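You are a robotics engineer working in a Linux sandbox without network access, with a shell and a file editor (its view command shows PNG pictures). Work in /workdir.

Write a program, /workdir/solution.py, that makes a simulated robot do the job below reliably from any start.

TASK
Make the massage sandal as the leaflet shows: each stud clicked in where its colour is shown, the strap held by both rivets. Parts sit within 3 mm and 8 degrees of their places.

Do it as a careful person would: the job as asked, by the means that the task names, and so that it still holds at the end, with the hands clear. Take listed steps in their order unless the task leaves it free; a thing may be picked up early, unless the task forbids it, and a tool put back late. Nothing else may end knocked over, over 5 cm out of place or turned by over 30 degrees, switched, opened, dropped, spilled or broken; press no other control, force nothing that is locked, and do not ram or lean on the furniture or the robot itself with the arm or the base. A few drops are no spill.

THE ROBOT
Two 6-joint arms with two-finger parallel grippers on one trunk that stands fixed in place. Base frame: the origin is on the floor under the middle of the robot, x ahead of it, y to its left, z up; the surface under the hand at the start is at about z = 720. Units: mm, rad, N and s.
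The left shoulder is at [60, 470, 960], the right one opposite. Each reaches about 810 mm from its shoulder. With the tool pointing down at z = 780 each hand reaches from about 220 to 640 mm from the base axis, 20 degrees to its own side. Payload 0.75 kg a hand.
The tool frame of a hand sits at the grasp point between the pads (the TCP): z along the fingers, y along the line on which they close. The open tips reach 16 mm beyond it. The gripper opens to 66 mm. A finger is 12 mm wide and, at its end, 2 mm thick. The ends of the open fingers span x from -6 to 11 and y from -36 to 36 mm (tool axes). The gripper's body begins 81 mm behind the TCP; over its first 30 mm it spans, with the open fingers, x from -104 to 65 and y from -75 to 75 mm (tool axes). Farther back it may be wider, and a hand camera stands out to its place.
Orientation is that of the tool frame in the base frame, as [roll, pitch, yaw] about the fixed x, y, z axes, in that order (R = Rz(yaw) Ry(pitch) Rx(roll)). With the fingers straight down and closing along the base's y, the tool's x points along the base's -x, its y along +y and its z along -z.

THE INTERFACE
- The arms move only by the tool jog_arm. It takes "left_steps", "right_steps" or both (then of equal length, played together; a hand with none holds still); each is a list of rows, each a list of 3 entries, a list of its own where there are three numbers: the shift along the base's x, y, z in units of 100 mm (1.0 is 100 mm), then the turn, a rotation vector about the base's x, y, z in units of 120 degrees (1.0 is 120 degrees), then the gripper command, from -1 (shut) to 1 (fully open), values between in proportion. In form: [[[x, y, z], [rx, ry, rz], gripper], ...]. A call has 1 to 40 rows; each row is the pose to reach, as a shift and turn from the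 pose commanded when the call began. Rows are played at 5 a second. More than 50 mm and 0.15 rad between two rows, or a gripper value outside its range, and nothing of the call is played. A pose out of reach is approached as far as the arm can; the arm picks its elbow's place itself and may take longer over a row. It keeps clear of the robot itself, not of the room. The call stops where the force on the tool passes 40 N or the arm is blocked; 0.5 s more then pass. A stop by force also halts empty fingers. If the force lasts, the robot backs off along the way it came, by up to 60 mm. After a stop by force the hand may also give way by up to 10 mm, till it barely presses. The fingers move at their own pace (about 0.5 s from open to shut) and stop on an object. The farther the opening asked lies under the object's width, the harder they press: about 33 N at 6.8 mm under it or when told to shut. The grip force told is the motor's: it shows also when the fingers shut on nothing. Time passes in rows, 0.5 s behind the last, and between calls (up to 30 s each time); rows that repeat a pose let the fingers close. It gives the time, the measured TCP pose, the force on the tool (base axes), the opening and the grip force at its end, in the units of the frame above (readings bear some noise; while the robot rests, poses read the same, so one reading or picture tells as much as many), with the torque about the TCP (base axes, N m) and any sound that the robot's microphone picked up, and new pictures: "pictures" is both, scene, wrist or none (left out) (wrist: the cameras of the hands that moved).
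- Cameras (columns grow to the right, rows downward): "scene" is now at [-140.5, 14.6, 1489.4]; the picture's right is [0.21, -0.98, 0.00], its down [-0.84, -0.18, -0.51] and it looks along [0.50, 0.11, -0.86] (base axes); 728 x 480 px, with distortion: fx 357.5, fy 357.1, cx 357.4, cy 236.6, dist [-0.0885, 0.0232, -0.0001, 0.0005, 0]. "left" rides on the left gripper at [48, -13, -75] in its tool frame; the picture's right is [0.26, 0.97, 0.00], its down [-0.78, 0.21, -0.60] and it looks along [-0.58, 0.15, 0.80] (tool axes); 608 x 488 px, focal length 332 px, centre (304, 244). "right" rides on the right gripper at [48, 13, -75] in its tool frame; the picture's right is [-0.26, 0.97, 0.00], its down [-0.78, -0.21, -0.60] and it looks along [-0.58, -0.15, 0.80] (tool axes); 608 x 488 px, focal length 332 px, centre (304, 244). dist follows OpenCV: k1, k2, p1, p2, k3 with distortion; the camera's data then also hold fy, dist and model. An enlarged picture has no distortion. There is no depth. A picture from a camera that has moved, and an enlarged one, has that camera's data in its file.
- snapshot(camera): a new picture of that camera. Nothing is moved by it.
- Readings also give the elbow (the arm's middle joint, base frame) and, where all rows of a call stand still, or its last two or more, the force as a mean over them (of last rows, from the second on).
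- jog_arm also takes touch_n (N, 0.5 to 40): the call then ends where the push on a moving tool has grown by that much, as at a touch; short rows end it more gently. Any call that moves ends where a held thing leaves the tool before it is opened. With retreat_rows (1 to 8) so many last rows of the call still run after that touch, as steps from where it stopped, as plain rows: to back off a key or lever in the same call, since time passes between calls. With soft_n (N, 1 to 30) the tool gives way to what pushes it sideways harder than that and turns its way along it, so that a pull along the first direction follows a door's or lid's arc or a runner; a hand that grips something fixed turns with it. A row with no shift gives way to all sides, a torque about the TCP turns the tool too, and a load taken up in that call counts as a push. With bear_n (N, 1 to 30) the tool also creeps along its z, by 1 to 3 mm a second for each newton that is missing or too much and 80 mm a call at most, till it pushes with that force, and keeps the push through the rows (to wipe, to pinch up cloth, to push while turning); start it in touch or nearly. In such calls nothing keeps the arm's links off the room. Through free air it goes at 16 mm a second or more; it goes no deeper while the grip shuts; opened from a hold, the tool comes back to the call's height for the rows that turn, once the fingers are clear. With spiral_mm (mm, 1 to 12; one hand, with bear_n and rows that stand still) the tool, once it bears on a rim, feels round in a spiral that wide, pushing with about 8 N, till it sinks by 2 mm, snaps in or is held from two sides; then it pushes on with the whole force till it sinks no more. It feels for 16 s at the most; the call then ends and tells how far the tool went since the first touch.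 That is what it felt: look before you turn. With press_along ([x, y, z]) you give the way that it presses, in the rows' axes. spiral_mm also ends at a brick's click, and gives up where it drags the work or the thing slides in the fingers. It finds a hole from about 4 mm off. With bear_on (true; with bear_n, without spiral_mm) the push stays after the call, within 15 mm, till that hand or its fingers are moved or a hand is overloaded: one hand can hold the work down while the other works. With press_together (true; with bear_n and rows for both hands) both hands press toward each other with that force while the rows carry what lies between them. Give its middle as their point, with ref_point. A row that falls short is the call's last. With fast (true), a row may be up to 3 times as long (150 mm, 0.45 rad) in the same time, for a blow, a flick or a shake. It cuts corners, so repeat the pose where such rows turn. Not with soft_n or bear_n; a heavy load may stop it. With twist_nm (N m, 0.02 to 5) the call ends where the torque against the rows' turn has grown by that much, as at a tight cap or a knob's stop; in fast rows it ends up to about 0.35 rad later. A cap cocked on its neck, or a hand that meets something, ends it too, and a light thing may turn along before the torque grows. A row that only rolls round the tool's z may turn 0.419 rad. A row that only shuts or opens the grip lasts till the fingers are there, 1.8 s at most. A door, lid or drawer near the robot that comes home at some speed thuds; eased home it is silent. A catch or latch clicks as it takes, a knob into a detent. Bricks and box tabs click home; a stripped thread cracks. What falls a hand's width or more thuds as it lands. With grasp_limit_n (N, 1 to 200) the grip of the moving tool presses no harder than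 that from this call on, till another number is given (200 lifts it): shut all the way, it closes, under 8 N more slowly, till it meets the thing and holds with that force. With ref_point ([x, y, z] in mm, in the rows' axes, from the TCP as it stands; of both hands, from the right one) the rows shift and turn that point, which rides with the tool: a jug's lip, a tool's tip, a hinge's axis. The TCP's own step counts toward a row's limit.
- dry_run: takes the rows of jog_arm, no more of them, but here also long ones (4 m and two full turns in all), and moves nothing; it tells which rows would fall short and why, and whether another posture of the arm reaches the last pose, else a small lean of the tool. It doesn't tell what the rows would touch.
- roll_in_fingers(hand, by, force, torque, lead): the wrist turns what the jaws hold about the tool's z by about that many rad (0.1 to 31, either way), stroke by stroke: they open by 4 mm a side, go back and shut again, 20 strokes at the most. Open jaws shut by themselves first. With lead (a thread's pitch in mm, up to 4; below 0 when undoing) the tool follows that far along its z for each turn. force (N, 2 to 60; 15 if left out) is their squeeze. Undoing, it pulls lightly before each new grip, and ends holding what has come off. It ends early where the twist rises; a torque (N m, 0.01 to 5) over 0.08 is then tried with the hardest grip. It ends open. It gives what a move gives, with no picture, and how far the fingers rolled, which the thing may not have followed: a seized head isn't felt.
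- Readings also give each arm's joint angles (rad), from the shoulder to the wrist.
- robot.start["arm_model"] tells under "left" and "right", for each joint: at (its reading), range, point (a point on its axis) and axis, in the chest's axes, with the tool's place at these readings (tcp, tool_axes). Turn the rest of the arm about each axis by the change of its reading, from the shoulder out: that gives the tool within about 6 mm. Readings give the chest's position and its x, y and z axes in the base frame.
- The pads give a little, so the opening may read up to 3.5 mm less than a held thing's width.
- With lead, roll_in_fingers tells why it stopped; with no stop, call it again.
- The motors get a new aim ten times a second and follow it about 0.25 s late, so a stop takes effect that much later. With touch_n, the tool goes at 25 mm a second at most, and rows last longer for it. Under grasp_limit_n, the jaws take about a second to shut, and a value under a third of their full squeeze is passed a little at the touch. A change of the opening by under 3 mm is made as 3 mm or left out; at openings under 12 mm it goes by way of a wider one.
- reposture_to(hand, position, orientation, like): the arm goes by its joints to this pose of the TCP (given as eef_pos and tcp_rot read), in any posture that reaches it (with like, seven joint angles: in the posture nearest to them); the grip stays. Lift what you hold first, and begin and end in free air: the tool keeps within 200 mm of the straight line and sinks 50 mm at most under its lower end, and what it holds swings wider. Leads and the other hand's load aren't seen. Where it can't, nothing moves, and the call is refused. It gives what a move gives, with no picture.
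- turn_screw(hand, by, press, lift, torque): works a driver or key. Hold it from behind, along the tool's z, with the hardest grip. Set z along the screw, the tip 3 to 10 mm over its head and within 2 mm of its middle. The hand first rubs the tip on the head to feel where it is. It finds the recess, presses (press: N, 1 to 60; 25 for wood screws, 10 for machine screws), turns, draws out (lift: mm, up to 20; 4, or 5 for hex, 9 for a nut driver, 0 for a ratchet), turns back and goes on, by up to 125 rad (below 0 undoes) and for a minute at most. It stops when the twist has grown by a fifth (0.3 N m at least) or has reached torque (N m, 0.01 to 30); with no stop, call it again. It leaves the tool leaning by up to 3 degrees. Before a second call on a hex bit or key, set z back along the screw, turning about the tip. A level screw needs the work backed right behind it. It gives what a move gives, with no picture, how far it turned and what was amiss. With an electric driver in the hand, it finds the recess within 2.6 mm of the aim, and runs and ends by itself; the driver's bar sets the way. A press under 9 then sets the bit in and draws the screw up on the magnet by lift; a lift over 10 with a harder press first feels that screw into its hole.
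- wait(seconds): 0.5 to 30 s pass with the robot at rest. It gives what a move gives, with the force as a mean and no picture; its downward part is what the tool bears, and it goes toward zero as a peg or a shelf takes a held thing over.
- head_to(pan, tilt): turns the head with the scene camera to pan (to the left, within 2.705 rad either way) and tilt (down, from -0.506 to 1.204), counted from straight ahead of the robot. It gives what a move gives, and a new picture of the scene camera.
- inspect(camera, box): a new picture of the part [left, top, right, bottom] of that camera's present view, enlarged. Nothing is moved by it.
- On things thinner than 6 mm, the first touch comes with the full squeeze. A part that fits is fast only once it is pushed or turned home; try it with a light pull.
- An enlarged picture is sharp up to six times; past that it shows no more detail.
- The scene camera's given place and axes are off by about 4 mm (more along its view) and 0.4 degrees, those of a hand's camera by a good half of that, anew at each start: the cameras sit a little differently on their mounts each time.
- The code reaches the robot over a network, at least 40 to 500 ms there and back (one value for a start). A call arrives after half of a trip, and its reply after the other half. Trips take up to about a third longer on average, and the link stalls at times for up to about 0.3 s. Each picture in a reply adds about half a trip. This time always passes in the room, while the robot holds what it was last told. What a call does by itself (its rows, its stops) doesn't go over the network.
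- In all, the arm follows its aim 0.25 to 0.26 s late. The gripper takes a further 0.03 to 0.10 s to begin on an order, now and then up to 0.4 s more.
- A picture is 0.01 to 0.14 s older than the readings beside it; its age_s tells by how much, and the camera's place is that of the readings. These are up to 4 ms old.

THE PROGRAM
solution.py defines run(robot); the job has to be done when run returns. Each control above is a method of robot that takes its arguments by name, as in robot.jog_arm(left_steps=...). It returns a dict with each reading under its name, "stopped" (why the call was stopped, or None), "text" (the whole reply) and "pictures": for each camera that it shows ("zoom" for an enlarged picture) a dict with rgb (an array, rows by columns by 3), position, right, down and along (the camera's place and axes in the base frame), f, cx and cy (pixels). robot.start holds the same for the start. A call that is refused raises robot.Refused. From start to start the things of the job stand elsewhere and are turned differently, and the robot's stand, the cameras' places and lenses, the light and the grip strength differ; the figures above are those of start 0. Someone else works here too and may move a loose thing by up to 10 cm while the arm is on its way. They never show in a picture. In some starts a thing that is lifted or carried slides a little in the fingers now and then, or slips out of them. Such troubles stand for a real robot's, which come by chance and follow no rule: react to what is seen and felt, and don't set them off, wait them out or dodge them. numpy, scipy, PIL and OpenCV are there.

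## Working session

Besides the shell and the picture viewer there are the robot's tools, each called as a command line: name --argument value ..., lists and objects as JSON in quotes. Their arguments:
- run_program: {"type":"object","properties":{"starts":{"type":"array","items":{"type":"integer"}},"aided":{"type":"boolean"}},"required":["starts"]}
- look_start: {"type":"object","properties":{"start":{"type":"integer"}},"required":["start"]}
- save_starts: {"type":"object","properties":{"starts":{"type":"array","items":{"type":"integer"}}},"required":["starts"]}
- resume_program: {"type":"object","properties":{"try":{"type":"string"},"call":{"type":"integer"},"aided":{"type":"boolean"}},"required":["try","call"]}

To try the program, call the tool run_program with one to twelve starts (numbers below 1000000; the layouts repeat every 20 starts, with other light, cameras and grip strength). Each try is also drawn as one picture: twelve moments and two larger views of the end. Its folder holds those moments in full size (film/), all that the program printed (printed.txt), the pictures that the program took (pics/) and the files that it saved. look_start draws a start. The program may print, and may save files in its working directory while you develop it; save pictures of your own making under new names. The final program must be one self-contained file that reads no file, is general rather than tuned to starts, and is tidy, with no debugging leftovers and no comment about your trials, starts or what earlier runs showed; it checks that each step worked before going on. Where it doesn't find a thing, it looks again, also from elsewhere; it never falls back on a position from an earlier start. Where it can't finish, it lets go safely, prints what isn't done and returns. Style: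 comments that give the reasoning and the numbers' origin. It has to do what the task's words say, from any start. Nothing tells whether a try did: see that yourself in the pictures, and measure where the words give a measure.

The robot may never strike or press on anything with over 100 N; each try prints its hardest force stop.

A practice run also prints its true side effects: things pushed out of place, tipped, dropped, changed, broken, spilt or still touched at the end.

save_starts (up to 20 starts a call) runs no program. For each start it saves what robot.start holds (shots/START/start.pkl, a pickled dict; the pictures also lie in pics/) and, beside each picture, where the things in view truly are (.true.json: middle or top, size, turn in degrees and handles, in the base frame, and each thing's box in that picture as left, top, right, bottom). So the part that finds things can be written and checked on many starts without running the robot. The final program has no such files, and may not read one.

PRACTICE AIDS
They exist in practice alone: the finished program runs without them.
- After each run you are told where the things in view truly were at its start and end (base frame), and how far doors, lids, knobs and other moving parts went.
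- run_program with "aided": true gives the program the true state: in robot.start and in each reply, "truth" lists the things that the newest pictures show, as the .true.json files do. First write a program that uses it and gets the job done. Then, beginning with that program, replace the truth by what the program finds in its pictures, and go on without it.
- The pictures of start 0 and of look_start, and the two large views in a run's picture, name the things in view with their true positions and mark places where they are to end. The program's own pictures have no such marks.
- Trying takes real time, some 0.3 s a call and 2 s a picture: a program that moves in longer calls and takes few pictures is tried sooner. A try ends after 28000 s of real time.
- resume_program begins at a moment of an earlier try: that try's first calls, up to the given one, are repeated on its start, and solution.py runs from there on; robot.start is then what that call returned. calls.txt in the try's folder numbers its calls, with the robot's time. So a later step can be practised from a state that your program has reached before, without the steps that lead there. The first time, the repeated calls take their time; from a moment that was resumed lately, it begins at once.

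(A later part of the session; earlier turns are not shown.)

```bash
cd /workdir && cat src/e_plan.py
```

```text
# ---------------------------------------------------------------- planning
HOVER = 45.0


class Ground:
    """What the hand must keep clear of: the chart of heights, grown sideways by margins."""

    MARGINS = (0, 2, 4, 8, 16)

    def __init__(self, heights, doubt):
        self.doubt, self.random = doubt, np.random.default_rng(doubt)
        self.charts = np.array([cv2.dilate(heights, cv2.getStructuringElement(cv2.MORPH_ELLIPSE, (m + 1, m + 1)))
                                for m in self.MARGINS])

    def gap(self, points, margin=4):
        return points[..., 2] - self.charts[(margin, *Chart.index(points))]

    def tightness(self, arm, position, axes, opening):
        """0 if the hand has room to spare, 2 if it is tight, 6 if it may graze, else infinite.

        The tips may all but touch. Farther up, allowance is made for a hand that truly is
        2 or 3 mm lower and turned by 2 or 3 degrees."""
        points, far = hand_points(arm.side, round(opening))
        points, margin = position + points @ axes.T, (far > 20).astype(int) + (far > 60)
        for more, needed, tightness in ((0, 0.04 * far - 1, np.inf), (1, np.minimum(0.2 * far - 1.5, 2 + 0.035 * far), 6),
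                                        (2, np.minimum(0.3 * far - 2, 3 + 0.055 * far), 2)):
            if np.any(self.gap(points, margin + more) < needed):
                return tightness
        return 0

    def cost(self, arm, position, axes, opening, tightest=2, force=5):
        """How awkward it is to come down to this pose, and to bear down there with this force."""
        slack = arm.slack(position, axes)
        if slack > 0:
            slack = min(slack, arm.slack(position + approach(axes) * HOVER, axes))
        if slack > 0 and position[0] < 400:
            # To bear down, the soft shoulder's aim has to lead by about 0.004 rad a newton.
            slack *= not arm.meets_plinth(arm.joints_for(position, axes) + np.eye(6)[1] * 0.004 * force, 12)
        tightness = self.tightness(arm, position, axes, opening) if slack > 0 else np.inf
        if tightness > tightest:
            return np.inf
        # After failures chance has a say, so that the same way is not tried again and again.
        return 5 * max(0, 1 - slack / 0.35) ** 2 + tightness + min(self.doubt, 3) * self.random.random()

    def hover(self, arm, position, axes, opening):
        """A place over this pose where the hand is safe before its camera has told where it truly is."""
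        position = position + approach(axes) * HOVER
        return position + UP * max(0, 14 - self.gap(position + arm.bulk(opening) @ axes.T).min())


def approach(axes):
    """The way to a place from which the hand comes down, for each mm of height.

    From straight above, the camera of a leaning hand would have the goal at its picture's edge."""
    way = UP - axes[:, 2]
    return way / way[2]


def hold_angle(axes, axis):
    """The angle from the fingers to the stem, above 0 toward the camera's side."""
    return np.arctan2(axes[:, 0] @ axis, axes[:, 2] @ axis)


def hold_point(angle):
    """Where in the tool frame the head's underside should be at this hold angle."""
    axis = np.array([np.sin(angle), 0, np.cos(angle)])
    if abs(angle) > 1.0:        # only to lay it down anew: the head's middle 3.5 mm within the pads
        return TIP - UP * 3.5 + axis * Shape.wall / 2
    # The pads cover the head's side, but end 2.8 mm short of its underside, so that
    # they are clear of the sole when the stud is home.
    share = np.clip(angle / 0.87, -1, 1)
    return TIP + [TIP_HALF * share, 0, 0] + axis * (2.8 + TIP_HALF * (1 - abs(share)) * abs(axis[0]))


def lowest_tip(position, axes):
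    """The height of the fingertips' lower corner at this pose of the tool."""
    return position[2] + axes[2] @ TIP - TIP_HALF * abs(axes[2, 0])


def held_to_set_in(arm):
    """Whether the hand holds its part by the head, with the stem free and about ahead."""
    return arm.load[1][2, 2] > 0.45 and abs(arm.load[1][1, 2]) < 0.12 and arm.width > 2 * PIN + 2


# How to grip a part: the tool's axes, the part's origin in the tool frame, the width
# between the pads when they hold it, and their opening before that.
Grasp = collections.namedtuple('Grasp', 'cost arm axes point width opening', defaults=(None,) * 5)


def cheapest(options, nothing=Grasp(np.inf)):
    """The option whose first entry, its cost, is least."""
    return min(options, key=lambda option: option[0], default=nothing)


def strap_hold(side, tilt):
    """The strap's pose in the tool frame, with the jaws on the two edges of the arch's top."""
    axes = ry(np.arctan(SLOPE)) @ lean(side * np.pi / 2, tilt)
    return (3, 0, 6) - axes.T @ arch(np.mean(BAND), np.array([np.pi / 2]), 2)[0], axes.T


def tool_for(pose, load):
    """The tool's pose at which a thing that is held like load has this pose."""
    axes = pose[1] @ load[1].T
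    return pose[0] - axes @ load[0], axes


# Nearly upright, the hand's camera sees most of both seams and the studs before and behind the strap.
STRAP_HOLDS = [(4 * abs(tilt - 0.12), strap_hold(side, tilt)) for side in (1, -1) for tilt in (-0.3, -0.1, 0.1, 0.3, 0.5)]
AZIMUTHS = np.radians(np.arange(0, 360, 15))
# The hand's body touches the table beyond about -42 and 54 degrees. A stud that lies
# flat is thus picked at one end of this range and set in at the other.
TILTS = np.radians([-40, -30, -20, -10, 0, 10, 20, 30, 40, 50])
HOLD_RANGE = np.radians([-44, 56])


class Planner:
    """Chooses arms, grasps, holes and places by trying all and adding up their awkwardness."""

    def __init__(self, world, arms, without, doubt):
        self.world, self.arms = world, arms
        self.ground = Ground(world.heights(without), doubt)
        self.known = {}

    def feasible(self, part, grasps, tightest=2):
        """Those of these grasps that an arm can reach, each with its whole cost."""
        for grasp, arm in itertools.product(grasps, self.arms):
            if norm((part.centre - arm.shoulder)[:2]) < 760:
                cost = self.ground.cost(arm, part.centre - grasp.axes @ grasp.point, grasp.axes, grasp.opening,
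                                        tightest=tightest)
                if cost < np.inf:
                    yield grasp._replace(cost=grasp.cost + cost, arm=arm)

    def grasps(self, part, tilts=TILTS):
        """All ways to grip a part across its head with level jaws."""
        azimuths = AZIMUTHS if abs(part.axis[2]) > 0.95 else azimuth_of(part.axis) + np.array([0, np.pi])
        width, found = 2 * part.shape.radius, []
        for azimuth, tilt in itertools.product(azimuths, tilts):
            axes = lean(azimuth, tilt)
            point = hold_point(hold_angle(axes, part.axis))
            # On a small head that lies flat, the tips' lower corner meets the board first.
            point -= axes[2] * max(0, part.level - lowest_tip(part.centre - axes @ point, axes))
            found.append(Grasp(0.3 * abs(tilt), None, axes, point, width, width + 13))
        return self.feasible(part, found)

    def cramped_grasps(self, part):
        """Ways to grip a part that lies close to something: by head or stem with the jaws
        rolled about it, askew, or from end to end. They open less, and serve only to lay it elsewhere."""
        shape, axis = part.shape, part.axis
        azimuths = AZIMUTHS if abs(axis[2]) > 0.95 else azimuth_of(axis) + np.array([0, np.pi])
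        holds = [(1 + 4 * abs(roll), turn(axis * roll) @ heading(azimuth + np.pi / 2), along, width)
                 for azimuth in azimuths for roll in (0, 0.2, -0.2, 0.4, -0.4)[:1 if abs(axis[2]) > 0.95 else 5]
                 for along, width in ((-shape.wall / 2, 2 * shape.radius), (0.75 * shape.stem, 2 * PIN))]
        if abs(axis[2]) < 0.5:
            holds += [(2, side * axis, (shape.stem - shape.height) / 2, shape.stem + shape.height) for side in (1, -1)]
            holds += [(1 + 2 * abs(skew), heading(azimuth + np.pi / 2 + skew), -shape.wall / 2,
                       2 * shape.radius * np.cos(skew) + shape.wall * abs(np.sin(skew)))
                      for azimuth in azimuths for skew in (0.3, -0.3, 0.6, -0.6)]
        found = []
        for (cost, jaws, along, width), tilt, (depth, play) in itertools.product(holds, TILTS, ((3, 10), (2, 6))):
            axes = lean(azimuth_of(jaws) - np.pi / 2, tilt)
            axes = turn_onto(axes[:, 1], jaws) @ axes
            # The fingers widen by 20 degrees; on the stem they must lean away from the head by as much.
            if along < 0.5 * shape.stem or abs(hold_angle(axes, axis)) > 1.88:
                found.append(Grasp(cost + 0.3 * abs(tilt) + (10 - play) / 2, None, axes,
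                                   TIP - UP * depth - axes.T @ axis * along, width, width + play))
        return self.feasible(part, found, 6)

    def setting(self, arm, kind, angle):
        """The best way to set in a stud that is held at this angle: cost, hole and azimuth."""
        key = arm.name, kind, round(angle, 2)
            world, best = self.world, (np.inf, None, None)
            for k in world.open_holes(kind) if HOLD_RANGE[0] < angle < HOLD_RANGE[1] else ():
                seat = world.on_sole(world.seat(k))
                own, other = (norm((seat - arm.shoulder * (1, s, 1))[:2]) for s in (1, -1))
                # Far holes come first, while no stud stands before them; each arm keeps to
                # its end; and past 15 degrees the camera sees the stem under the head.
                extra = (0.01 * (world.sole[0][0] + 120 - seat[0]) + 0.003 * (own - other + 400)
                         + 2 * max(0, 0.3 - angle) + 3 * max(0, angle - 0.7))
                if within(world.on_board(rectangle(*np.outer(BOARD_HALF, (-1, 1)))), seat) < 0:
                    extra += 6      # pressing here would tip the sole over the board's edge
                for azimuth in AZIMUTHS:
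                    axes = lean(azimuth, angle)
                    cost = self.ground.cost(arm, seat - axes @ hold_point(angle), axes,
                                            2 * SHAPES[kind].radius + 7, force=35)
                    best = cheapest([best, (cost + extra, k, azimuth)])
            self.known[key] = best

    def direct(self, part, tilts=TILTS):
        """The best grasp after which the part can be set in at once."""
        return cheapest(g._replace(cost=g.cost + self.setting(g.arm, part.kind, hold_angle(g.axes, part.axis))[0])
                        for g in self.grasps(part, tilts))

    def places(self, kind):
        """Free places on the board and ways to lie there that allow a direct grasp, best first."""
            found = []
            for local in box(np.arange(-100, 101, 25), np.arange(-275, 276, 25), (BOARD,)):
                spot = self.world.on_board(local)
                if self.ground.gap(spot + CIRCLE * 10).min() < -1:
                    continue
                for azimuth in AZIMUTHS[::2]:
                    part = Part(kind, spot, -UP, BOARD).rest(heading(azimuth), BOARD)
                    cost = self.direct(part, TILTS[[0, -1]]).cost
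                    if cost < np.inf:
                        # It may roll, so it should lie well inside the board's edges.
                        found.append((cost + max(0, 70 - (BOARD_HALF - np.abs(local[:2])).min()) / 30, part))
            self.known[kind] = sorted(found, key=lambda f: f[0])
        return self.known[kind]

    def laying(self, arm, kind, point, axis, opening, start):
        """The best way to lay down a part that is held so: cost and the tool's pose."""
        leans = []
        for tilt in TILTS:
            along = lean(0, tilt) @ axis
            # Let go from 30 degrees it still falls onto its side, more surely if its stem is the lower end.
            if -0.55 < along[2] < 0.5:
                leans.append((max(-4 * along[2], 8 * along[2]) + 0.3 * abs(tilt), tilt, along))
        best = (np.inf, None, None)
        for extra, tilt, along in sorted(leans, key=lambda option: option[0])[:2]:
            height = BOARD + SHAPES[kind].rest_height(along)
            for later, part in self.places(kind):
                if later + extra > best[0]:
                    break
                axes = lean(azimuth_of(part.axis) - azimuth_of(along), tilt)
                position = np.r_[part.centre[:2], height] - axes @ point
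                cost = later + extra + 0.004 * norm(part.centre - start)
                best = cheapest([best, (cost + self.ground.cost(arm, position + UP * 2, axes, opening), position, axes)])
        return best

    def relay(self, part):
        """The best grasp after which the part can be laid down better."""
        best = Grasp(np.inf)
        for grasps in (self.grasps, self.cramped_grasps):
            tried = set()
            for g in sorted(grasps(part), key=lambda g: g.cost):
                axis = g.axes.T @ part.axis
                key = g.arm, g.width, *np.round(axis, 1)
                if key not in tried and g.cost < best.cost:
                    tried.add(key)
                    cost = self.laying(g.arm, part.kind, g.point, axis, g.opening, part.centre)[0]
                    best = cheapest([best, g._replace(cost=g.cost + cost)])
            if best.cost < 9 and not self.ground.doubt:
                break
        return best

    def strap_cost(self, arm, pose, load):
        return self.ground.cost(arm, *tool_for(pose, load), FULL_OPENING, force=20)

    def strap_aside(self, arm, load):
        """The best place to set the strap down out of the way, and take it from later: cost and pose."""
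        world, best = self.world, (np.inf, None)
        if 'aside' not in self.known:
            # The table beside the board's ends is bare. It ends 35 mm before the board does.
            spots = world.on_board(box((-90, -40, 10, 60), (-500, -450, -400, 400, 450, 500), (TABLE,)))
            if world.studs_in():     # on the board it can pass from arm to arm
                spots = np.r_[spots, world.on_board(box(range(-85, 90, 34), range(-135, 140, 30), (BOARD,)))]
            things = np.array([part.middle for part in world.parts] + [world.sole[0]])
            self.known['aside'] = [
                (6 * np.exp(-norm(things - spot) / 90).sum(), (spot - rz(yaw) @ (24, 0, -PEG), rz(yaw)))
                for spot in spots if self.ground.gap(spot + CIRCLE * 45).min() > -1 for yaw in AZIMUTHS[::2]]
        for crowding, pose in self.known['aside']:
            cost = crowding + 0.003 * norm(pose[0] - world.sole[0])
            if cost < best[0]:
                cost += self.strap_cost(arm, pose, load)
            if cost < best[0] and world.studs_in():
                cost += self.strap_grasp(pose, False)[0]
            best = cheapest([best, (cost, pose)])
        return best

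    def strap_grasp(self, pose, aside):
        """The best hold on the strap, to set it aside or on the sole: cost, arm and load."""
        best = (np.inf, None, None)
        for arm, (extra, load) in itertools.product(self.arms, STRAP_HOLDS):
            cost = extra + self.strap_cost(arm, pose, load)
            if cost < best[0]:
                cost += self.strap_aside(arm, load)[0] if aside else self.strap_cost(arm, self.world.sole, load)
            best = cheapest([best, (cost, arm, load)])
        return best

    def pressing(self, top):
        """The best way to press on a dome with shut fingers: cost, arm, point of the tool and its axes."""
        found = []
        for arm, azimuth, tilt in itertools.product(self.arms, AZIMUTHS, TILTS[2:]):
            axes, point = lean(azimuth, tilt), TIP + (TIP_HALF * np.clip(tilt / 0.3, -1, 1), 0, 0)
            found.append((self.ground.cost(arm, top - axes @ point, axes, 0, force=45) + 4 * abs(tilt), arm, point, axes))
        return cheapest(found)

    def viewpoint(self, point, distance, arms):
        """An arm and a pose whose camera looks nearly straight down on a point ahead of the fingers."""
        found = []
        for arm, azimuth, tilt in itertools.product(arms, AZIMUTHS[::2], np.radians([-30, -15, 0, 15, 30])):
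            axes = lean(azimuth, tilt)
            position = point - axes[:, 2] * distance
            sight = point - position - axes @ arm.lens.origin
            cost = (self.ground.cost(arm, position, axes, 40) + 3 * angle_between(sight, -UP)
                    + 0.2 * np.abs(arm.joints_for(position, axes) - arm.joints())[3:].max()
                    + 0.004 * norm(point - arm.shoulder))
            found.append((cost, arm, position, axes))
        return cheapest(found)

    def lookout(self, arm, position, axes):
        """A place near this one from which the hand's camera sees enough marks of the sole."""
        rows, found = self.world.marks()[0], []
        marks = self.world.on_sole(rows[:, :3])
        covers = [Hull(arm.lens, points) for points in [finger_hull(side, arm.width) for side in (1, -1)]
                  + [piece.at(*arm.load) for piece in pieces_of(arm.kind)]]
        for shift in np.r_[np.zeros((1, 3)), CIRCLE[::4] * 30, CIRCLE[::3] * 60]:
            place = self.ground.hover(arm, position + shift, axes, arm.width)
            pixels = arm.lens.project((marks - place) @ axes)
            seen = arm.lens.inside(pixels, 35) & np.all([cover.outside(pixels) > 30 for cover in covers], 0)
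            rays = place + axes @ arm.lens.origin - marks
            rays = marks + rays / norm(rays[:, :2])[:, None] * (rows[:, 3] + np.arange(4, 100, 5)[:, None])[..., None]
            seen &= self.ground.gap(rays, 0).min(0) > -3
            if not shift.any() or arm.slack(place, axes) > 0 and not arm.meets_plinth(arm.joints_for(place, axes), 15):
                found.append((norm(shift) / 70 - min(seen.sum(), 4), place))
        return cheapest(found)[1]

    def route(self, arm, goal):
        """Joint angles up to the goal. Where the hand would come near things, the shoulder lifts it."""
        start, points = arm.joints(), arm.bulk(max(arm.opening, arm.read('grip_width')))
        path = np.linspace(start, goal, int(np.abs((goal - start) * (20, 16, 12, 8, 8, 5)).max()) + 2)
        lifts = np.zeros(len(path))
        for k, q in enumerate(path):
            while lifts[k] < 0.8:
                position, axes = arm.forward(q - np.eye(6)[1] * lifts[k])
                if self.ground.gap(position - arm.offset + points @ axes.T).min() > (13 if k in (0, len(path) - 1) else 25):
                    break
                lifts[k] += 0.02
        numbers = np.arange(len(path))
        path[:, 1] -= (lifts - 0.025 * np.maximum(np.abs(numbers - numbers[:, None]) - 1, 0)).max(1)
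        return [*path, goal]


# The sole slides, and a stud spins in its hole. Pulled by a stud, the sole follows like a
# trailer; how readily it turns depends on the radius of gyration of its support (mm).
GYRATION = (60.0, 95.0)


def trail(yaw, lever, step, gyration):
    """The sole's yaw after a short step of the stud at lever. Places are complex numbers here."""
    return yaw + (np.conj(lever * np.exp(1j * yaw)) * step).imag / (gyration ** 2 + abs(lever) ** 2)


def strain(arm, places, pointing):
    """By about how many mm an arm is short of having its tips at these places of the sole, pointing so.

    It counts the reach, the wrist's range, and the plinth, from which the tips of a leaning hand keep 150 mm."""
    line = np.c_[places.real, places.imag, np.full(len(places), SOLE + 5)] - pointing * (HAND + TIP[2]) - arm.shoulder
    reach = norm(line)[:, None]
    rise = UP - line * line[:, 2:] / reach ** 2
    forearm = line / 2 - rise / norm(rise)[:, None] * np.sqrt(np.maximum(FOREARM ** 2 - reach ** 2 / 4, 0))
    bend = np.arccos((forearm * pointing).sum(1) / norm(forearm))
    return np.max([0 * bend, reach[:, 0] - 588, 200 * (LOWEST[4] + 0.05 - bend), 200 * (bend + 0.05 - HIGHEST[4]),
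                   PLINTH_FRONT + 30 + 160 * np.maximum(pointing[..., 0], 0) - places.real], 0)


def sole_cost(world, arms, places, yaws):
    """How badly the sole would lie at each of these poses."""
    holes = places[:, None] + np.exp(1j * yaws)[:, None] * (HOLES[:, 0] + 1j * HOLES[:, 1])
    near, far = np.sort([np.abs(holes - complex(*arm.shoulder[:2])) for arm in arms], 0)
    local = (holes - complex(*world.board[0][:2])) * np.exp(-1j * azimuth_of(world.board[1][:, 0]))
    # A part needs about 38 mm to the sole, here taken as 190 mm between two half circles, to be gripped.
    parts = (np.array([complex(*part.middle[:2]) for part in world.parts]) - places[:, None]) * np.exp(-1j * yaws)[:, None]
    cost = (np.maximum(48 + 38 - np.abs(parts - np.clip(parts.real, -100, 90)), 0) ** 2).sum(1) / 15 ** 2
    # The arch leaves room for a hand with a rivet only on the heel's side, up to 40 degrees
    # outward and 20 inward. The hand leans by 50 or 40 degrees, as it does to pick the rivet.
    for k in world.open_holes('brass'):
        cost += np.min([strain(arm, holes[:, k], np.c_[np.sin(tilt) * np.c_[np.cos(way), np.sin(way)], 0 * way - np.cos(tilt)])
                        for arm in arms for tilt, skew in ((0.87, 0.7), (0.87, 0.2), (0.87, -0.35), (0.7, 0.35), (0.7, -0.35))
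                        for way in [yaws - skew * np.sign(HOLES[k, 1])]], 0) ** 2 / 8 ** 2
    # Pointing down, a hand reaches 585 mm from its shoulder; tilted, it reaches about 700.
    return (cost + (np.maximum(near - 530, 0) ** 2).mean(1) / 30 ** 2
            + np.maximum(near.max(1) - 585, 0) ** 2 / 25 ** 2 + (np.maximum(far - 620, 0) ** 2).mean(1) / 70 ** 2
            + (np.maximum(np.abs(local.real) - BOARD_HALF[0] + 15, 0) ** 2).max(1) / 12 ** 2)


def plan_tow(world, arms, k, grasp, heights, guess=None):
    """Three pulls on the stud in hole k that bring the sole to a better pose: gain and pulls.

    Random pulls are played through with the trailer's law; the best breed the next round."""
    random = np.random.default_rng(k)
    blocked = cv2.distanceTransform((heights > BOARD + 3).astype(np.uint8), cv2.DIST_L2, 3)
    free = cv2.distanceTransform((heights <= BOARD + 3).astype(np.uint8), cv2.DIST_L2, 3)
    trouble = np.maximum(14 - (free - blocked) * Chart.cell, 0) ** 2 / 100
    lever = complex(*HOLES[k, :2])
    edge = np.r_[SOLE_EDGE, (SOLE_EDGE + np.roll(SOLE_EDGE, 1, 0)) / 2] @ [1, 1j, 0] - lever

    def outcome(pulls, gyration):
        pin = np.full(len(pulls), complex(*world.on_sole(HOLES[k])[:2]))
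        yaw, worst = np.full(len(pulls), azimuth_of(world.sole[1][:, 0])), 0
        for step in np.repeat(pulls.T / 4, 4, 0):
            yaw, pin = trail(yaw, lever, step, gyration), pin + step
            rim = pin[:, None] + edge * np.exp(1j * yaw)[:, None]
            worst = np.maximum(worst, trouble[Chart.index(np.dstack([rim.real, rim.imag]))].max(1)
                               + strain(grasp.arm, pin, grasp.axes[:, 2]) ** 2 / 20)
        return sole_cost(world, arms, pin - lever * np.exp(1j * yaw), yaw) + 2 * worst + 0.003 * np.abs(pulls).sum(1)

    best = np.zeros((1, 3), complex) if guess is None else np.array([guess, np.zeros(3)])
    for scatter, count in ((70, 900), (30, 400), (14, 300), (6, 200)):
        noise = random.normal(0, scatter, (count, 3, 2)) @ [1, 1j]
        pulls = np.r_[best, best[random.integers(len(best), size=count)] + noise * (random.random((count, 3)) < 0.7)]
        costs = np.mean([outcome(pulls, gyration) for gyration in GYRATION], 0)
        best = pulls[np.argsort(costs)[:12]]
    return outcome(np.zeros((1, 3), complex), GYRATION[0])[0] - costs.min(), best[0]
```

```bash
cd /workdir && cat src/a_kit.py src/d_world.py
```

```text
# ---------------------------------------------------------------- the kit (mm)
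# Sole frame: u from heel to toe, v to the left, origin in the middle of its top.
# Places and sizes are measured in enlarged pictures of the parts; the colours are
# those of step 2 of the leaflet.
STUD_HOLES = [((-112, 2), 'red'), ((-80, 20), 'yellow'), ((-80, -17), 'blue'),
              ((-45, 18), 'red'), ((-43, -19), 'yellow'), ((-4, -1), 'blue'),
              ((35, 0), 'yellow'), ((81, 26), 'red'), ((79, -16), 'yellow'), ((112, 8), 'blue')]
RIVET_HOLES = [((-6, 39), 'brass'), ((-6, -39), 'brass')]
PEG_HOLES = [((18, 39), None), ((52, 39), None), ((18, -39), None), ((52, -39), None)]
HOLES = np.array([(u, v, 0.0) for (u, v), _ in STUD_HOLES + RIVET_HOLES + PEG_HOLES])
KINDS = [kind for _, kind in STUD_HOLES + RIVET_HOLES + PEG_HOLES]
HOLE_RADII = np.array([3.0 if kind else 3.5 for kind in KINDS])
LUG_HOLE = 3.35
PIN = 2.78      # radius of a stem
STUDS, RIVETS, PEGS = range(10), range(10, 12), range(12, 16)
SOLE_WIDTHS = [(-139, -3, 7), (-131, -21, 25), (-121, -31, 34), (-105, -37, 40), (-70, -40, 41),
               (-35, -43, 43), (-10, -47, 46), (15, -50, 51), (40, -52, 54), (60, -50, 56),
               (80, -47, 55), (100, -39, 51), (116, -27, 44), (127, -15, 36), (135, 3, 20)]
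SOLE_EDGE = np.array([(u, right, 0.0) for u, right, _ in SOLE_WIDTHS]
                     + [(u, left, 0.0) for u, _, left in SOLE_WIDTHS[::-1]])
TABLE, BOARD, RACK, SOLE = 720.0, 730.0, 745.0, 754.0     # heights of the tops
# Board frame: x away from the robot, y to its left, origin in the middle at z = 0.
BOARD_HALF = np.array([140.0, 320.0])
RACKS = [box((-58, 78), (y - 43, y + 43), (BOARD, RACK)) for y in (-235, 235)]
RACK_HOLES = box((-40, 10, 60), (-260, -210, 210, 260), (RACK,))
# The back of the bench is full of other things: their x and y ranges and their height.
CLUTTER = [((125, 500), (-1200, -450), 25), ((155, 500), (-1200, -325), 100),
           ((170, 500), (355, 1200), 100), ((290, 500), (-1200, 1200), 100)]

# The arms stand on a plinth that ends at this x and z of the base frame (as dry_run tells).
PLINTH_FRONT, PLINTH_TOP = 177.0, 830.0

# How each colour stands out from wood and grey, as weights on log R, log G and log B.
TINTS = {'red': (1.0, -1.4, 0.4), 'yellow': (-0.9, 2.0, -1.1), 'brass': (-0.9, 2.0, -1.1),
         'blue': (-0.6, 0.0, 0.6), 'dark': (-0.5, -0.3, 0.0)}


class Piece:
    """A convex piece of a thing, or the rim of a hole in it, as points in its frame.

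    A piece with no colour only hides others."""

    def __init__(self, points, colour, solid=True):
        self.points, self.colour, self.solid = points, colour, solid

    def at(self, position, axes):
        return position + self.points @ axes.T


class Shape:
    """A stud or rivet. The origin is the middle of the head's underside; z runs along the stem."""

    wall = 8.0      # the head is a cylinder this high under an elliptic dome

    def __init__(self, colour, radius, dome, stem, thick=PIN):
        self.radius, self.height, self.stem = radius, self.wall + dome, stem
        head = [(0, radius - 0.5), (-0.5, radius)] + [
            (-self.wall - dome * np.sin(t), radius * np.cos(t)) for t in np.linspace(0, 1.55, 9)]
        pin = [(0, thick), (stem - 1.5, thick), (stem, thick - 1)]
        self.pieces = [Piece(np.concatenate([CIRCLE * r + UP * z for z, r in rings]), colour)
                       for rings in (head, pin)]
        # The surface as rings of points about 1 mm apart, with their normals and areas.
        corners = np.array(head[::-1] + pin + [(stem, 0)])
        rings = np.array([np.r_[a + (b - a) * share, (b - a) / count] for a, b in zip(corners, corners[1:])
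                          for count in [int(norm(b - a)) + 1] for share in (np.arange(count) + 0.5) / count])
        self.skin = np.concatenate([CIRCLE * r + UP * z for z, r, _, _ in rings])
        self.normals = np.concatenate([(CIRCLE * dz - UP * dr) / np.hypot(dz, dr) for _, _, dz, dr in rings])
        self.areas = np.repeat(rings[:, 1] * norm(rings[:, 2:]), len(CIRCLE))
        self.on_pin = self.skin[:, 2] > 0

    def at(self, centre, axis):
        axes = axes_along(axis)
        return [piece.at(centre, axes) for piece in self.pieces]

    def rest_height(self, axis):
        """How high the origin is over a level surface that the stud rests on."""
        return -min(points[:, 2].min() for points in self.at(np.zeros(3), axis))


SHAPES = {kind: Shape(kind, *sizes) for kind, sizes in [
    ('red', (10, 5, 9)), ('yellow', (8, 4, 9)), ('blue', (6.5, 3.25, 9)), ('brass', (6, 1.0, 13.1, 2.66))]}

# Strap frame: the sole's, when the strap sits in its place. It is an arch on two flat
# feet. Each foot has two pegs below and ends toward the heel in a lug with a hole.
FOOT, PEG = 4.0, 7.0        # thickness of a foot, length of a peg
BAND = (10.0, 59.0)         # u of the arch's edges
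SLOPE = 0.2                 # its top falls toward the toe by this much a mm


def arch(u, angles, depth=0.0):
    """Points across the arch, at this depth under its stitches."""
    side, rise = np.sign(np.cos(angles)) * np.abs(np.cos(angles)) ** 0.8, np.abs(np.sin(angles)) ** 0.8
    return np.c_[np.full(len(angles), u), (45.45 - depth) * side, 3.7 + (57.2 - SLOPE * u - depth) * rise]


def strap_pieces():
    edges = np.array([arch(u, np.linspace(0, np.pi, 17), depth) for u in BAND for depth in (0.5, 3.5)])
    band = [edges[:, k:k + 2].reshape(-1, 3) for k in range(16)]
    feet = [np.concatenate([middle + CIRCLE[::3] * 6.7 for middle in box(us, (v,), (0, FOOT - 0.4))])
            for v in (39, -39) for us in ((-8, 4), (4, 52.5))]
    pegs = [HOLES[k] + np.r_[CIRCLE[::3] * 3, CIRCLE[::3] * 2.6 - UP * PEG] for k in PEGS]
    return [Piece(points, 'dark') for points in band + feet + pegs]


STRAP = strap_pieces()
STRAP_MIDDLE = np.array([30.0, 0.0, 25.0])
# Each of its two seams has 40 stitches; a stitch spans 0.8 of one of the arch's 44 sections.
STITCHES = np.array([sum(arch(u, (np.arange(2, 42) + end) * np.pi / 44) for end in (0.1, 0.9)) / 2 for u in (13.5, 55.4)])


def pieces_of(kind):
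    return [] if kind is None else STRAP if kind == 'strap' else SHAPES[kind].pieces


# ---------------------------------------------------------------- what is where
class Chart:
    """A grid over the table, seen from above; rows run along x."""

    corner, cell, shape = np.array([120.0, -900.0]), 2.0, (380, 900)
    points = np.stack(np.meshgrid(corner[0] + cell * np.arange(shape[0]),
                                  corner[1] + cell * np.arange(shape[1]), indexing='ij'), -1)

    @classmethod
    def index(cls, points):
        cells = np.clip(np.rint((points[..., :2] - cls.corner) / cls.cell), 0, np.array(cls.shape) - 1).astype(int)
        return cells[..., 0], cells[..., 1]

    @classmethod
    def fill(cls, image, polygon, value):
        corners = (polygon[:, 1::-1] - cls.corner[::-1]) / cls.cell
        return cv2.fillPoly(image, [np.int32(corners * 16)], float(value), shift=4)

    @classmethod
    def of(cls, view, image, z):
        """An image of the view's size, laid out on the grid as if all in it were at height z."""
        pixels = view.project(np.dstack([cls.points, np.full(cls.shape, z)]))
        return view.sample(pixels, image) * view.inside(pixels)

    @classmethod
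    def best_fit(cls, image, polygons, yaws, allowed):
        """Where a pattern of (polygon, weight) agrees best with the image: score, place and yaw."""
        best = (-np.inf,)
        reach = int(max(norm(polygon[:, :2]).max() for polygon, _ in polygons) / cls.cell) + 1
        padded = np.pad(image, reach).astype(np.float32)
        for yaw in yaws:
            pattern = np.zeros((2 * reach + 1,) * 2, np.float32)
            for polygon, weight in polygons:
                cv2.fillPoly(pattern, [np.int32(((polygon @ rz(yaw).T)[:, 1::-1] / cls.cell + reach) * 16)],
                             float(weight), shift=4)
            score = np.where(allowed, cv2.matchTemplate(padded, pattern, cv2.TM_CCORR), -np.inf)
            cell = np.unravel_index(score.argmax(), cls.shape)
            best = max(best, (score[cell] / pattern.clip(0).sum(), cls.points[cell], yaw), key=lambda b: b[0])
        return best


def plan_of(points):
    """The convex outline of points as seen from above."""
    return points[cv2.convexHull(points[:, :2].astype(np.float32), returnPoints=False)[:, 0]]


def rectangle(xs, ys):
    return plan_of(box(xs, ys, (0,)))


def within(polygon, point):
    """How far a point lies inside a polygon, seen from above (outside: below 0)."""
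    return cv2.pointPolygonTest(polygon[:, :2].astype(np.float32), (float(point[0]), float(point[1])), True)


class Part:
    """A stud or rivet. The scene camera tells on which ray it is, a hand camera how it rests."""

    def __init__(self, kind, middle, ray, level):
        self.kind, self.middle, self.ray, self.level = kind, middle, ray, level
        self.centre = self.axis = None
        self.failures = 0

    @property
    def shape(self):
        return SHAPES[self.kind]

    def rest(self, axis, level, sunk=0.0):
        """Moves the head's middle along the ray to the height that this way of resting gives."""
        inward = axis * self.shape.height * 0.45
        z = level + self.shape.rest_height(axis) - sunk - inward[2]
        self.middle = self.middle + self.ray * (z - self.middle[2]) / self.ray[2]
        self.centre, self.axis, self.level = self.middle + inward, axis, level
        return self

    def solids(self):
        if self.axis is None:       # it may stand or lie, with its stem any way
            return [self.middle + CIRCLE * (self.shape.radius + 6) + UP * 12]
        return self.shape.at(self.centre, self.axis)


# Three enlarged pictures show the board and the table round it: their middles and the y that each is for.
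TILES = [(np.array([30, y, BOARD]), low, high) for y, low, high in ((-300, -640, -150), (0, -150, 150), (300, 150, 640))]


class World:
    """The kit as the scene camera sees it."""

    def __init__(self, link):
        self.link = link
        self.board = self.sole = self.strap = None      # poses: place and axes
        self.parts = []                                 # the loose ones
        self.filled, self.clicked = set(), set()        # numbers of holes
        self.strap_seated = False
        self.pan = self.wide = None                     # of the head, and its whole view

    # -------------------------------------------------------- the model
    def on_board(self, points):
        return self.board[0] + points @ self.board[1].T

    def on_sole(self, points):
        return self.sole[0] + points @ self.sole[1].T

    @staticmethod
    def seat(k):
        """Where the head's underside rests at hole k, in the sole frame."""
        return HOLES[k] + UP * (FOOT if k in RIVETS else 0)

    def seated_part(self, k):
        return Part(KINDS[k], self.on_sole(self.seat(k) + UP * 5), -UP, SOLE).rest(
            -UP, self.on_sole(self.seat(k))[2], SHAPES[KINDS[k]].stem)

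    def studs_in(self):
        return set(STUDS) <= self.clicked

    def open_holes(self, kind=None):
        return [k for k in (*STUDS, *RIVETS) if k not in self.filled and kind in (None, KINDS[k])]

    def marks(self):
        """What a picture of the sole shows: rows for match_spots and pieces for trace."""
        rows, pieces = [], []
        for k, kind in enumerate(KINDS):
            if k in self.filled:
                shape = SHAPES[kind]
                rows.append((*self.seat(k) + UP * shape.height * 0.46, shape.radius * 1.03,
                             COLOURS.index(kind.replace('brass', 'yellow'))))
                lift = 0 if k in self.clicked else 1
                pieces.append(Piece(shape.at(self.seat(k) + UP * lift, -UP)[0], kind))
            elif k in STUDS or not self.strap_seated:
                rows.append((*HOLES[k], HOLE_RADII[k], 0))
                pieces.append(self.rim(k))
            elif k in RIVETS:
                pieces.append(self.rim(k))
        return np.array(rows), pieces + [Piece(piece.points, None) for piece in STRAP[:16]] * self.strap_seated

    def rim(self, k):
        """The rim of hole k, or of the hole in the lug over it."""
        if k in RIVETS and self.strap_seated:
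            return Piece(self.seat(k) + CIRCLE * LUG_HOLE, 'dark', solid=False)
        return Piece(HOLES[k] + CIRCLE * HOLE_RADII[k], 'dark', solid=False)

    def level_under(self, point, on_wood):
        if on_wood:
            return SOLE if within(self.on_sole(SOLE_EDGE), point) > -12 else RACK
        return BOARD if np.all(np.abs((point - self.board[0]) @ self.board[1])[:2] < BOARD_HALF + 2) else TABLE

    def heights(self, without=()):
        """A chart of the tops of all things but those named or given."""
        chart = np.full(Chart.shape, TABLE, np.float32)
        for xs, ys, height in CLUTTER:
            Chart.fill(chart, self.on_board(rectangle(xs, ys)), TABLE + height)
        chart[Chart.points[..., 0] < PLINTH_FRONT] = PLINTH_TOP
        for part in self.parts:     # where a part lies, there is no clutter
            Chart.fill(chart, part.middle + CIRCLE * 30, TABLE)
        Chart.fill(chart, self.on_board(rectangle(*np.outer(BOARD_HALF, (-1, 1)))), BOARD)
        solids = [self.on_board(rack) for rack in RACKS]
        solids += [points for part in self.parts if part not in without for points in part.solids()]
        if 'sole' not in without:
            Chart.fill(chart, self.on_sole(SOLE_EDGE), SOLE)
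            solids += [self.seated_part(k).solids()[0] for k in self.filled if k not in without]
        if self.strap is not None and 'strap' not in without and not (self.strap_seated and 'sole' in without):
            solids += [piece.at(*self.strap) for piece in STRAP]
        for points in sorted(solids, key=lambda points: points[:, 2].max()):
            top = Chart.fill(np.zeros_like(chart), plan_of(points), points[:, 2].max())
            np.maximum(chart, top, out=chart)
        return chart

    # -------------------------------------------------------- looking
    def aim_head(self, pan):
        """At this tilt the board, 0.95 m off, is in the middle of the picture."""
        if pan != self.pan:
            self.pan, self.wide = pan, View(self.link.call('head_to', pan=pan, tilt=0.8)['pictures']['scene'])

    def zoom(self, point, width):
        return View(self.link.call('inspect', camera='scene', box=self.wide.zoom_box(point, width))['pictures']['zoom'])

    def survey(self):
        """Finds everything anew. The arms must be out of the way."""
        view = self.zoom(np.array([450.0, 0, BOARD]) if self.board is None else self.board[0] + UP * BOARD, 1300)
        self.find_board(view)
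        tiles = [self.zoom(self.on_board(middle), 600) for middle, _, _ in TILES]
        self.fit_board(tiles[::2])
        self.find_sole(view)
        self.strap_seated = bool(self.filled & set(RIVETS)) or self.studs_in() and self.strap_sits()
        if self.strap_seated:
            self.strap = self.sole
        else:
            self.find_strap(view)
        self.find_parts(tiles)

    def find_board(self, view):
        """By its two wooden racks and its wooden margin, with grey round them."""
        half = np.outer(BOARD_HALF, (-1, 1))
        pattern = [(rectangle(*half) - (15, 0, 0), 0.7), (rectangle(*half * 0.97) - (15, 0, 0), 0)]
        for rack in RACKS:
            middle = rack.mean(0)
            pattern += [(middle + (plan_of(rack) - middle) * 1.45, -0.8), (plan_of(rack) - (7, 0, 0), 0),
                        (plan_of(rack), 1)]
        score, place, yaw = Chart.best_fit(Chart.of(view, view.mask('wood'), RACK), pattern,
                                           np.radians(np.arange(-8, 8.1, 1)), Chart.points[..., 0] < 600)
        if score < 0.3:
            raise Failed('the board is not in sight')
        self.board = np.r_[place, 0], rz(yaw)

    def fit_board(self, views):
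        """More exactly by the free holes of the racks."""
        seen = [view.on_level(spot[:2], RACK) for view in views for spot in find_holes(view, 15) if spot[2] < 6]
        seen = np.reshape(seen, (-1, 1, 3))
        spots, holes = np.nonzero(norm(seen - self.on_board(RACK_HOLES)) < 9)

        def residuals(x):
            position, axes = shifted(self.board, self.board[0], x)
            return (position + RACK_HOLES[holes] @ axes.T - seen[spots, 0])[:, :2].ravel() / 0.5

        self.board = shifted(self.board, self.board[0], solve(residuals, np.zeros(6), np.array([3, 3, 1e-3, 1e-6, 1e-6, 0.01]))[0])
        log('board', len(spots), self.board[0], np.degrees(azimuth_of(self.board[1][:, 0])))  #DEV

    def find_sole(self, view):
        """By its outline, and then exactly by its holes and studs."""
        wood = view.mask('wood').astype(np.uint8)
        for rack in RACKS:
            Hull(view, self.on_board(rack)).paint(wood, value=0)
        pattern = [(SOLE_EDGE * (1.15, 1.4, 0), -0.7), (SOLE_EDGE * (1.04, 1.12, 0), 0), (SOLE_EDGE, 1)]
        chart, near = Chart.of(view, wood, SOLE - 10), norm(Chart.points - self.board[0][:2]) < 260
        score, place, yaw = Chart.best_fit(chart, pattern, np.radians(np.arange(0, 180, 6)), near)
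        if score < 0.25:
            raise Failed('the sole is not in sight')
        # The outline does not tell heel from toe for sure; the holes do.
        self.fit_sole(np.zeros(3), np.r_[place, SOLE], (yaw, yaw + np.pi), 12, 5)

    def fit_sole(self, local, point, yaws, leeway, least):
        """By at least so many marks, given how it may be turned and, within leeway, where one of its points is."""
        poses = [(point - rz(yaw) @ local, rz(yaw)) for yaw in yaws]
        middle = np.mean([position for position, _ in poses], 0)
        view = self.zoom(middle, 400)
        spots = find_spots(view, 2 * int(6 * view.scale(middle)) + 1)
        spots = spots[norm(view.on_level(spots[:, :2], SOLE) - middle) < 160]
        pose, seen = max((match_spots(view, spots, self.marks()[0], pose, point, (leeway, leeway, 1, 0.02, 0.03, 0.1))
                          for pose in poses), key=lambda match: len(match[1]))
        log('sole', len(seen), len(spots), pose[0], np.degrees(turn_vector(pose[1])), truth(self.link, 'sole', middle))  #DEV
        if len(seen) < least:
            dump('nosole', view, dots=spots)  #DEV
            raise Failed('the holes of the sole are not in sight')
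        self.sole = view.on_level(view.project(pose[0]), SOLE), rz(azimuth_of(pose[1][:, 0]))

    def strap_sits(self):
        """Whether the strap's outline is just where it is with all pegs in their holes."""
        view = self.zoom(self.on_sole(STRAP_MIDDLE), 220)
        pose, shown, good = trace([view], STRAP, self.sole, self.on_sole(STRAP_MIDDLE), (3, 3, 1, 0.04, 0.04, 0.04),
                                  reaches=(3, 2, 1))
        # Its distance is told too poorly to count. A peg beside its hole shows at least 4 mm off.
        off = norm(view.project(pose[0] + HOLES[PEGS] @ pose[1].T) - view.project(self.on_sole(HOLES[PEGS])))
        off = off.max() / view.scale(pose[0])
        dump('sits %.2f %.1f' % (good.sum() / shown.sum(), off), view)  #DEV
        return bool(good.sum() > 0.3 * shown.sum() and off < 3)

    def find_strap(self, wide):
        """Tries the darkest places of its size in turn, beginning where it last was."""
        allowed = Chart.fill(np.zeros(Chart.shape, np.float32), self.on_board(rectangle((-165, 200), (-620, 620))), 1)
        for xs, ys, _ in CLUTTER:
            Chart.fill(allowed, self.on_board(rectangle(xs, ys)), 0)
        board = self.on_board(box(range(-120, 121, 20), range(-300, 301, 20), (BOARD,)))
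        grey = np.median(wide.sample(wide.project(board)[None]).max(2))
        dark = cv2.GaussianBlur(Chart.of(wide, darkness(wide, grey), BOARD + 25) * allowed, (0, 0), 20 / Chart.cell)
        if self.strap is not None:
            dark[norm(Chart.points - self.strap[0][:2]) < 80] *= 2
        for _ in range(3):
            middle = np.r_[Chart.points[np.unravel_index(dark.argmax(), Chart.shape)], BOARD + 25]
            dark[norm(Chart.points - middle[:2]) < 70] = 0
            view = self.zoom(middle, 320)
            level = self.level_under(middle, within(self.on_sole(SOLE_EDGE), middle) > 20)
            middle = view.on_level(view.project(middle), level + PEG + STRAP_MIDDLE[2])
            share, (position, axes) = search_strap(view, darkness(view, grey), middle, self.strap)
            dump('strap %.2f' % share, view, [p.at(position, axes) for p in STRAP[-4:]])  #DEV
            if share > 0.3:
                # Its size tells its distance less well than the height of what it stands on does.
                seen = position + axes @ STRAP_MIDDLE
                self.strap = position + view.on_level(view.project(seen), middle[2]) - seen, axes
                log('strap', self.strap[0] + self.strap[1] @ [22.2, 0, 26], np.degrees(turn_vector(self.strap[1])), truth(self.link, 'strap', middle))  #DEV
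                return
        raise Failed('the strap is not in sight')

    def find_parts(self, tiles):
        """Finds the loose studs and rivets, and those that stand in the sole."""
        found = []
        for view, (middle, low, high) in zip(tiles, TILES):
            scale = view.scale(self.on_board(middle))
            for colour in ('red', 'yellow', 'blue'):
                for blob in find_blobs(view, colour, scale):
                    local = (view.on_level(blob.middle, BOARD + 10) - self.board[0]) @ self.board[1]
                    if low <= local[1] < high and -190 < local[0] < 300:
                        found.append((blob, blob.kind(colour), local))
            dump('tile', view, dots=[(*b.middle, 14) for b, _, _ in found if b.view is view])  #DEV
        filled, loose = set(self.clicked), []
        for blob, kind, local in found:
            view, shape = blob.view, SHAPES[kind]
            holes = {k for k in self.filled if TINTS[KINDS[k]] == TINTS[kind] and norm(
                view.on_level(blob.middle, SOLE + self.seat(k)[2] + 6)[:2] - self.on_sole(HOLES[k])[:2]) < 8}
            if holes:
                filled |= holes
                continue
            low = view.on_level(blob.middle, BOARD + 9)
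            rack_top = view.on_level(blob.middle, RACK + 6)
            if within(self.on_sole(SOLE_EDGE), low) > -3:
                level = SOLE
            elif (norm(self.on_board(RACK_HOLES)[:, :2] - rack_top[:2]).min() < 9
                  or max(within(plan_of(self.on_board(rack)), low) for rack in RACKS) > 0):
                level = RACK
            else:
                level = self.level_under(low, False)
            middle = view.on_level(blob.middle, level + 9)
            # Clutter has these colours too, but seldom a stud's outline, and it lies off the board.
            likeness = max(blob.overlap(shape, blob.align(shape, axis, view.depth(middle), 40), axis)
                           for axis in resting_axes()[:26:2])
            doubt = 1 - likeness + np.maximum(np.abs(local[:2]) - BOARD_HALF, 0).max() / 600
            # What is known of a part holds as long as it has not moved.
            same = [part for part in self.parts if TINTS[part.kind] == TINTS[kind]
                    and norm(view.project(part.middle) - blob.middle) < 2 * blob.scale]
            loose.append((doubt, same[0] if same else Part(kind, middle, view.ray(blob.middle), level)))
        loose = [part for doubt, part in sorted(loose, key=lambda p: p[0]) if doubt < 0.62]
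        self.filled, self.parts = filled, []
        for kinds in (('red',), ('blue',), ('yellow', 'brass')):
            self.parts += [part for part in loose if part.kind in kinds][:sum(len(self.open_holes(k)) for k in kinds)]
        log('parts', [(p.kind[:2], *p.middle.astype(int).tolist()) for p in self.parts], 'filled', self.filled)  #DEV


def darkness(view, grey):
    """From 0 to 1: how much darker than the board's grey each place is. The strap is half as bright."""
    return np.clip((0.85 - cv2.GaussianBlur(view.rgb.max(2), (0, 0), 0.8) / grey) / 0.3, 0, 1)


def search_strap(view, dark, middle, known):
    """The upright strap within 45 mm of this place: the share of its outline on edges, and its pose."""
    scale = view.scale(middle)
    shrink = min(1.0, 1.2 / scale)
    reach, size = int(45 * scale * shrink), int(95 * scale * shrink)
    corner = np.rint(view.project(middle) * shrink).astype(int) - reach - size
    dark = cv2.resize(dark, None, fx=shrink, fy=shrink, interpolation=cv2.INTER_AREA)
    dark = cv2.warpAffine(dark, np.c_[np.eye(2), -corner], (2 * (reach + size) + 1,) * 2)
    fits = []
    for yaw in np.radians(np.arange(0, 360, 10)):
        position = middle - rz(yaw) @ STRAP_MIDDLE
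        shape = np.zeros(view.size[::-1], np.uint8)
        for piece in STRAP:
            Hull(view, piece.at(position, rz(yaw))).paint(shape)
        shape = cv2.warpAffine(shape.astype(np.float32), np.c_[np.eye(2) * shrink, -corner - reach], (2 * size + 1,) * 2)
        score = cv2.matchTemplate(dark, shape - cv2.GaussianBlur(shape, (0, 0), 5 * scale * shrink) * 0.85, cv2.TM_CCORR)
        shift = (np.array(np.unravel_index(score.argmax(), score.shape))[::-1] - reach) / shrink
        fits.append((score.max(), position + view.on_level(view.project(middle) + shift, middle[2]) - middle, yaw))
    fits.sort(key=lambda fit: -fit[0])
    # Front and back look much alike, so the best fits of either are refined.
    poses = [(position, rz(yaw)) for _, position, yaw in
             fits[:2] + [fit for fit in fits if abs(wrap(fit[2] - fits[0][2])) > 2][:1]]
    if known is not None and norm(known[0] + known[1] @ STRAP_MIDDLE - middle) < 45:
        poses.append(known)
    found = []
    for pose in poses:
        for reaches in ((5, 3), (3, 2, 1)):
            pose, shown, good = trace([view], STRAP, pose, pose[0] + pose[1] @ STRAP_MIDDLE,
                                      (4, 4, 1, 0.04, 0.04, 0.08), reaches=reaches)
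        found.append((good.sum() / max(shown.sum(), 1), pose))
    log('   strap fits', [(round(float(s), 2), round(np.degrees(azimuth_of(p[1][:, 0])))) for s, p in found])  #DEV
    return max(found, key=lambda f: f[0])
```

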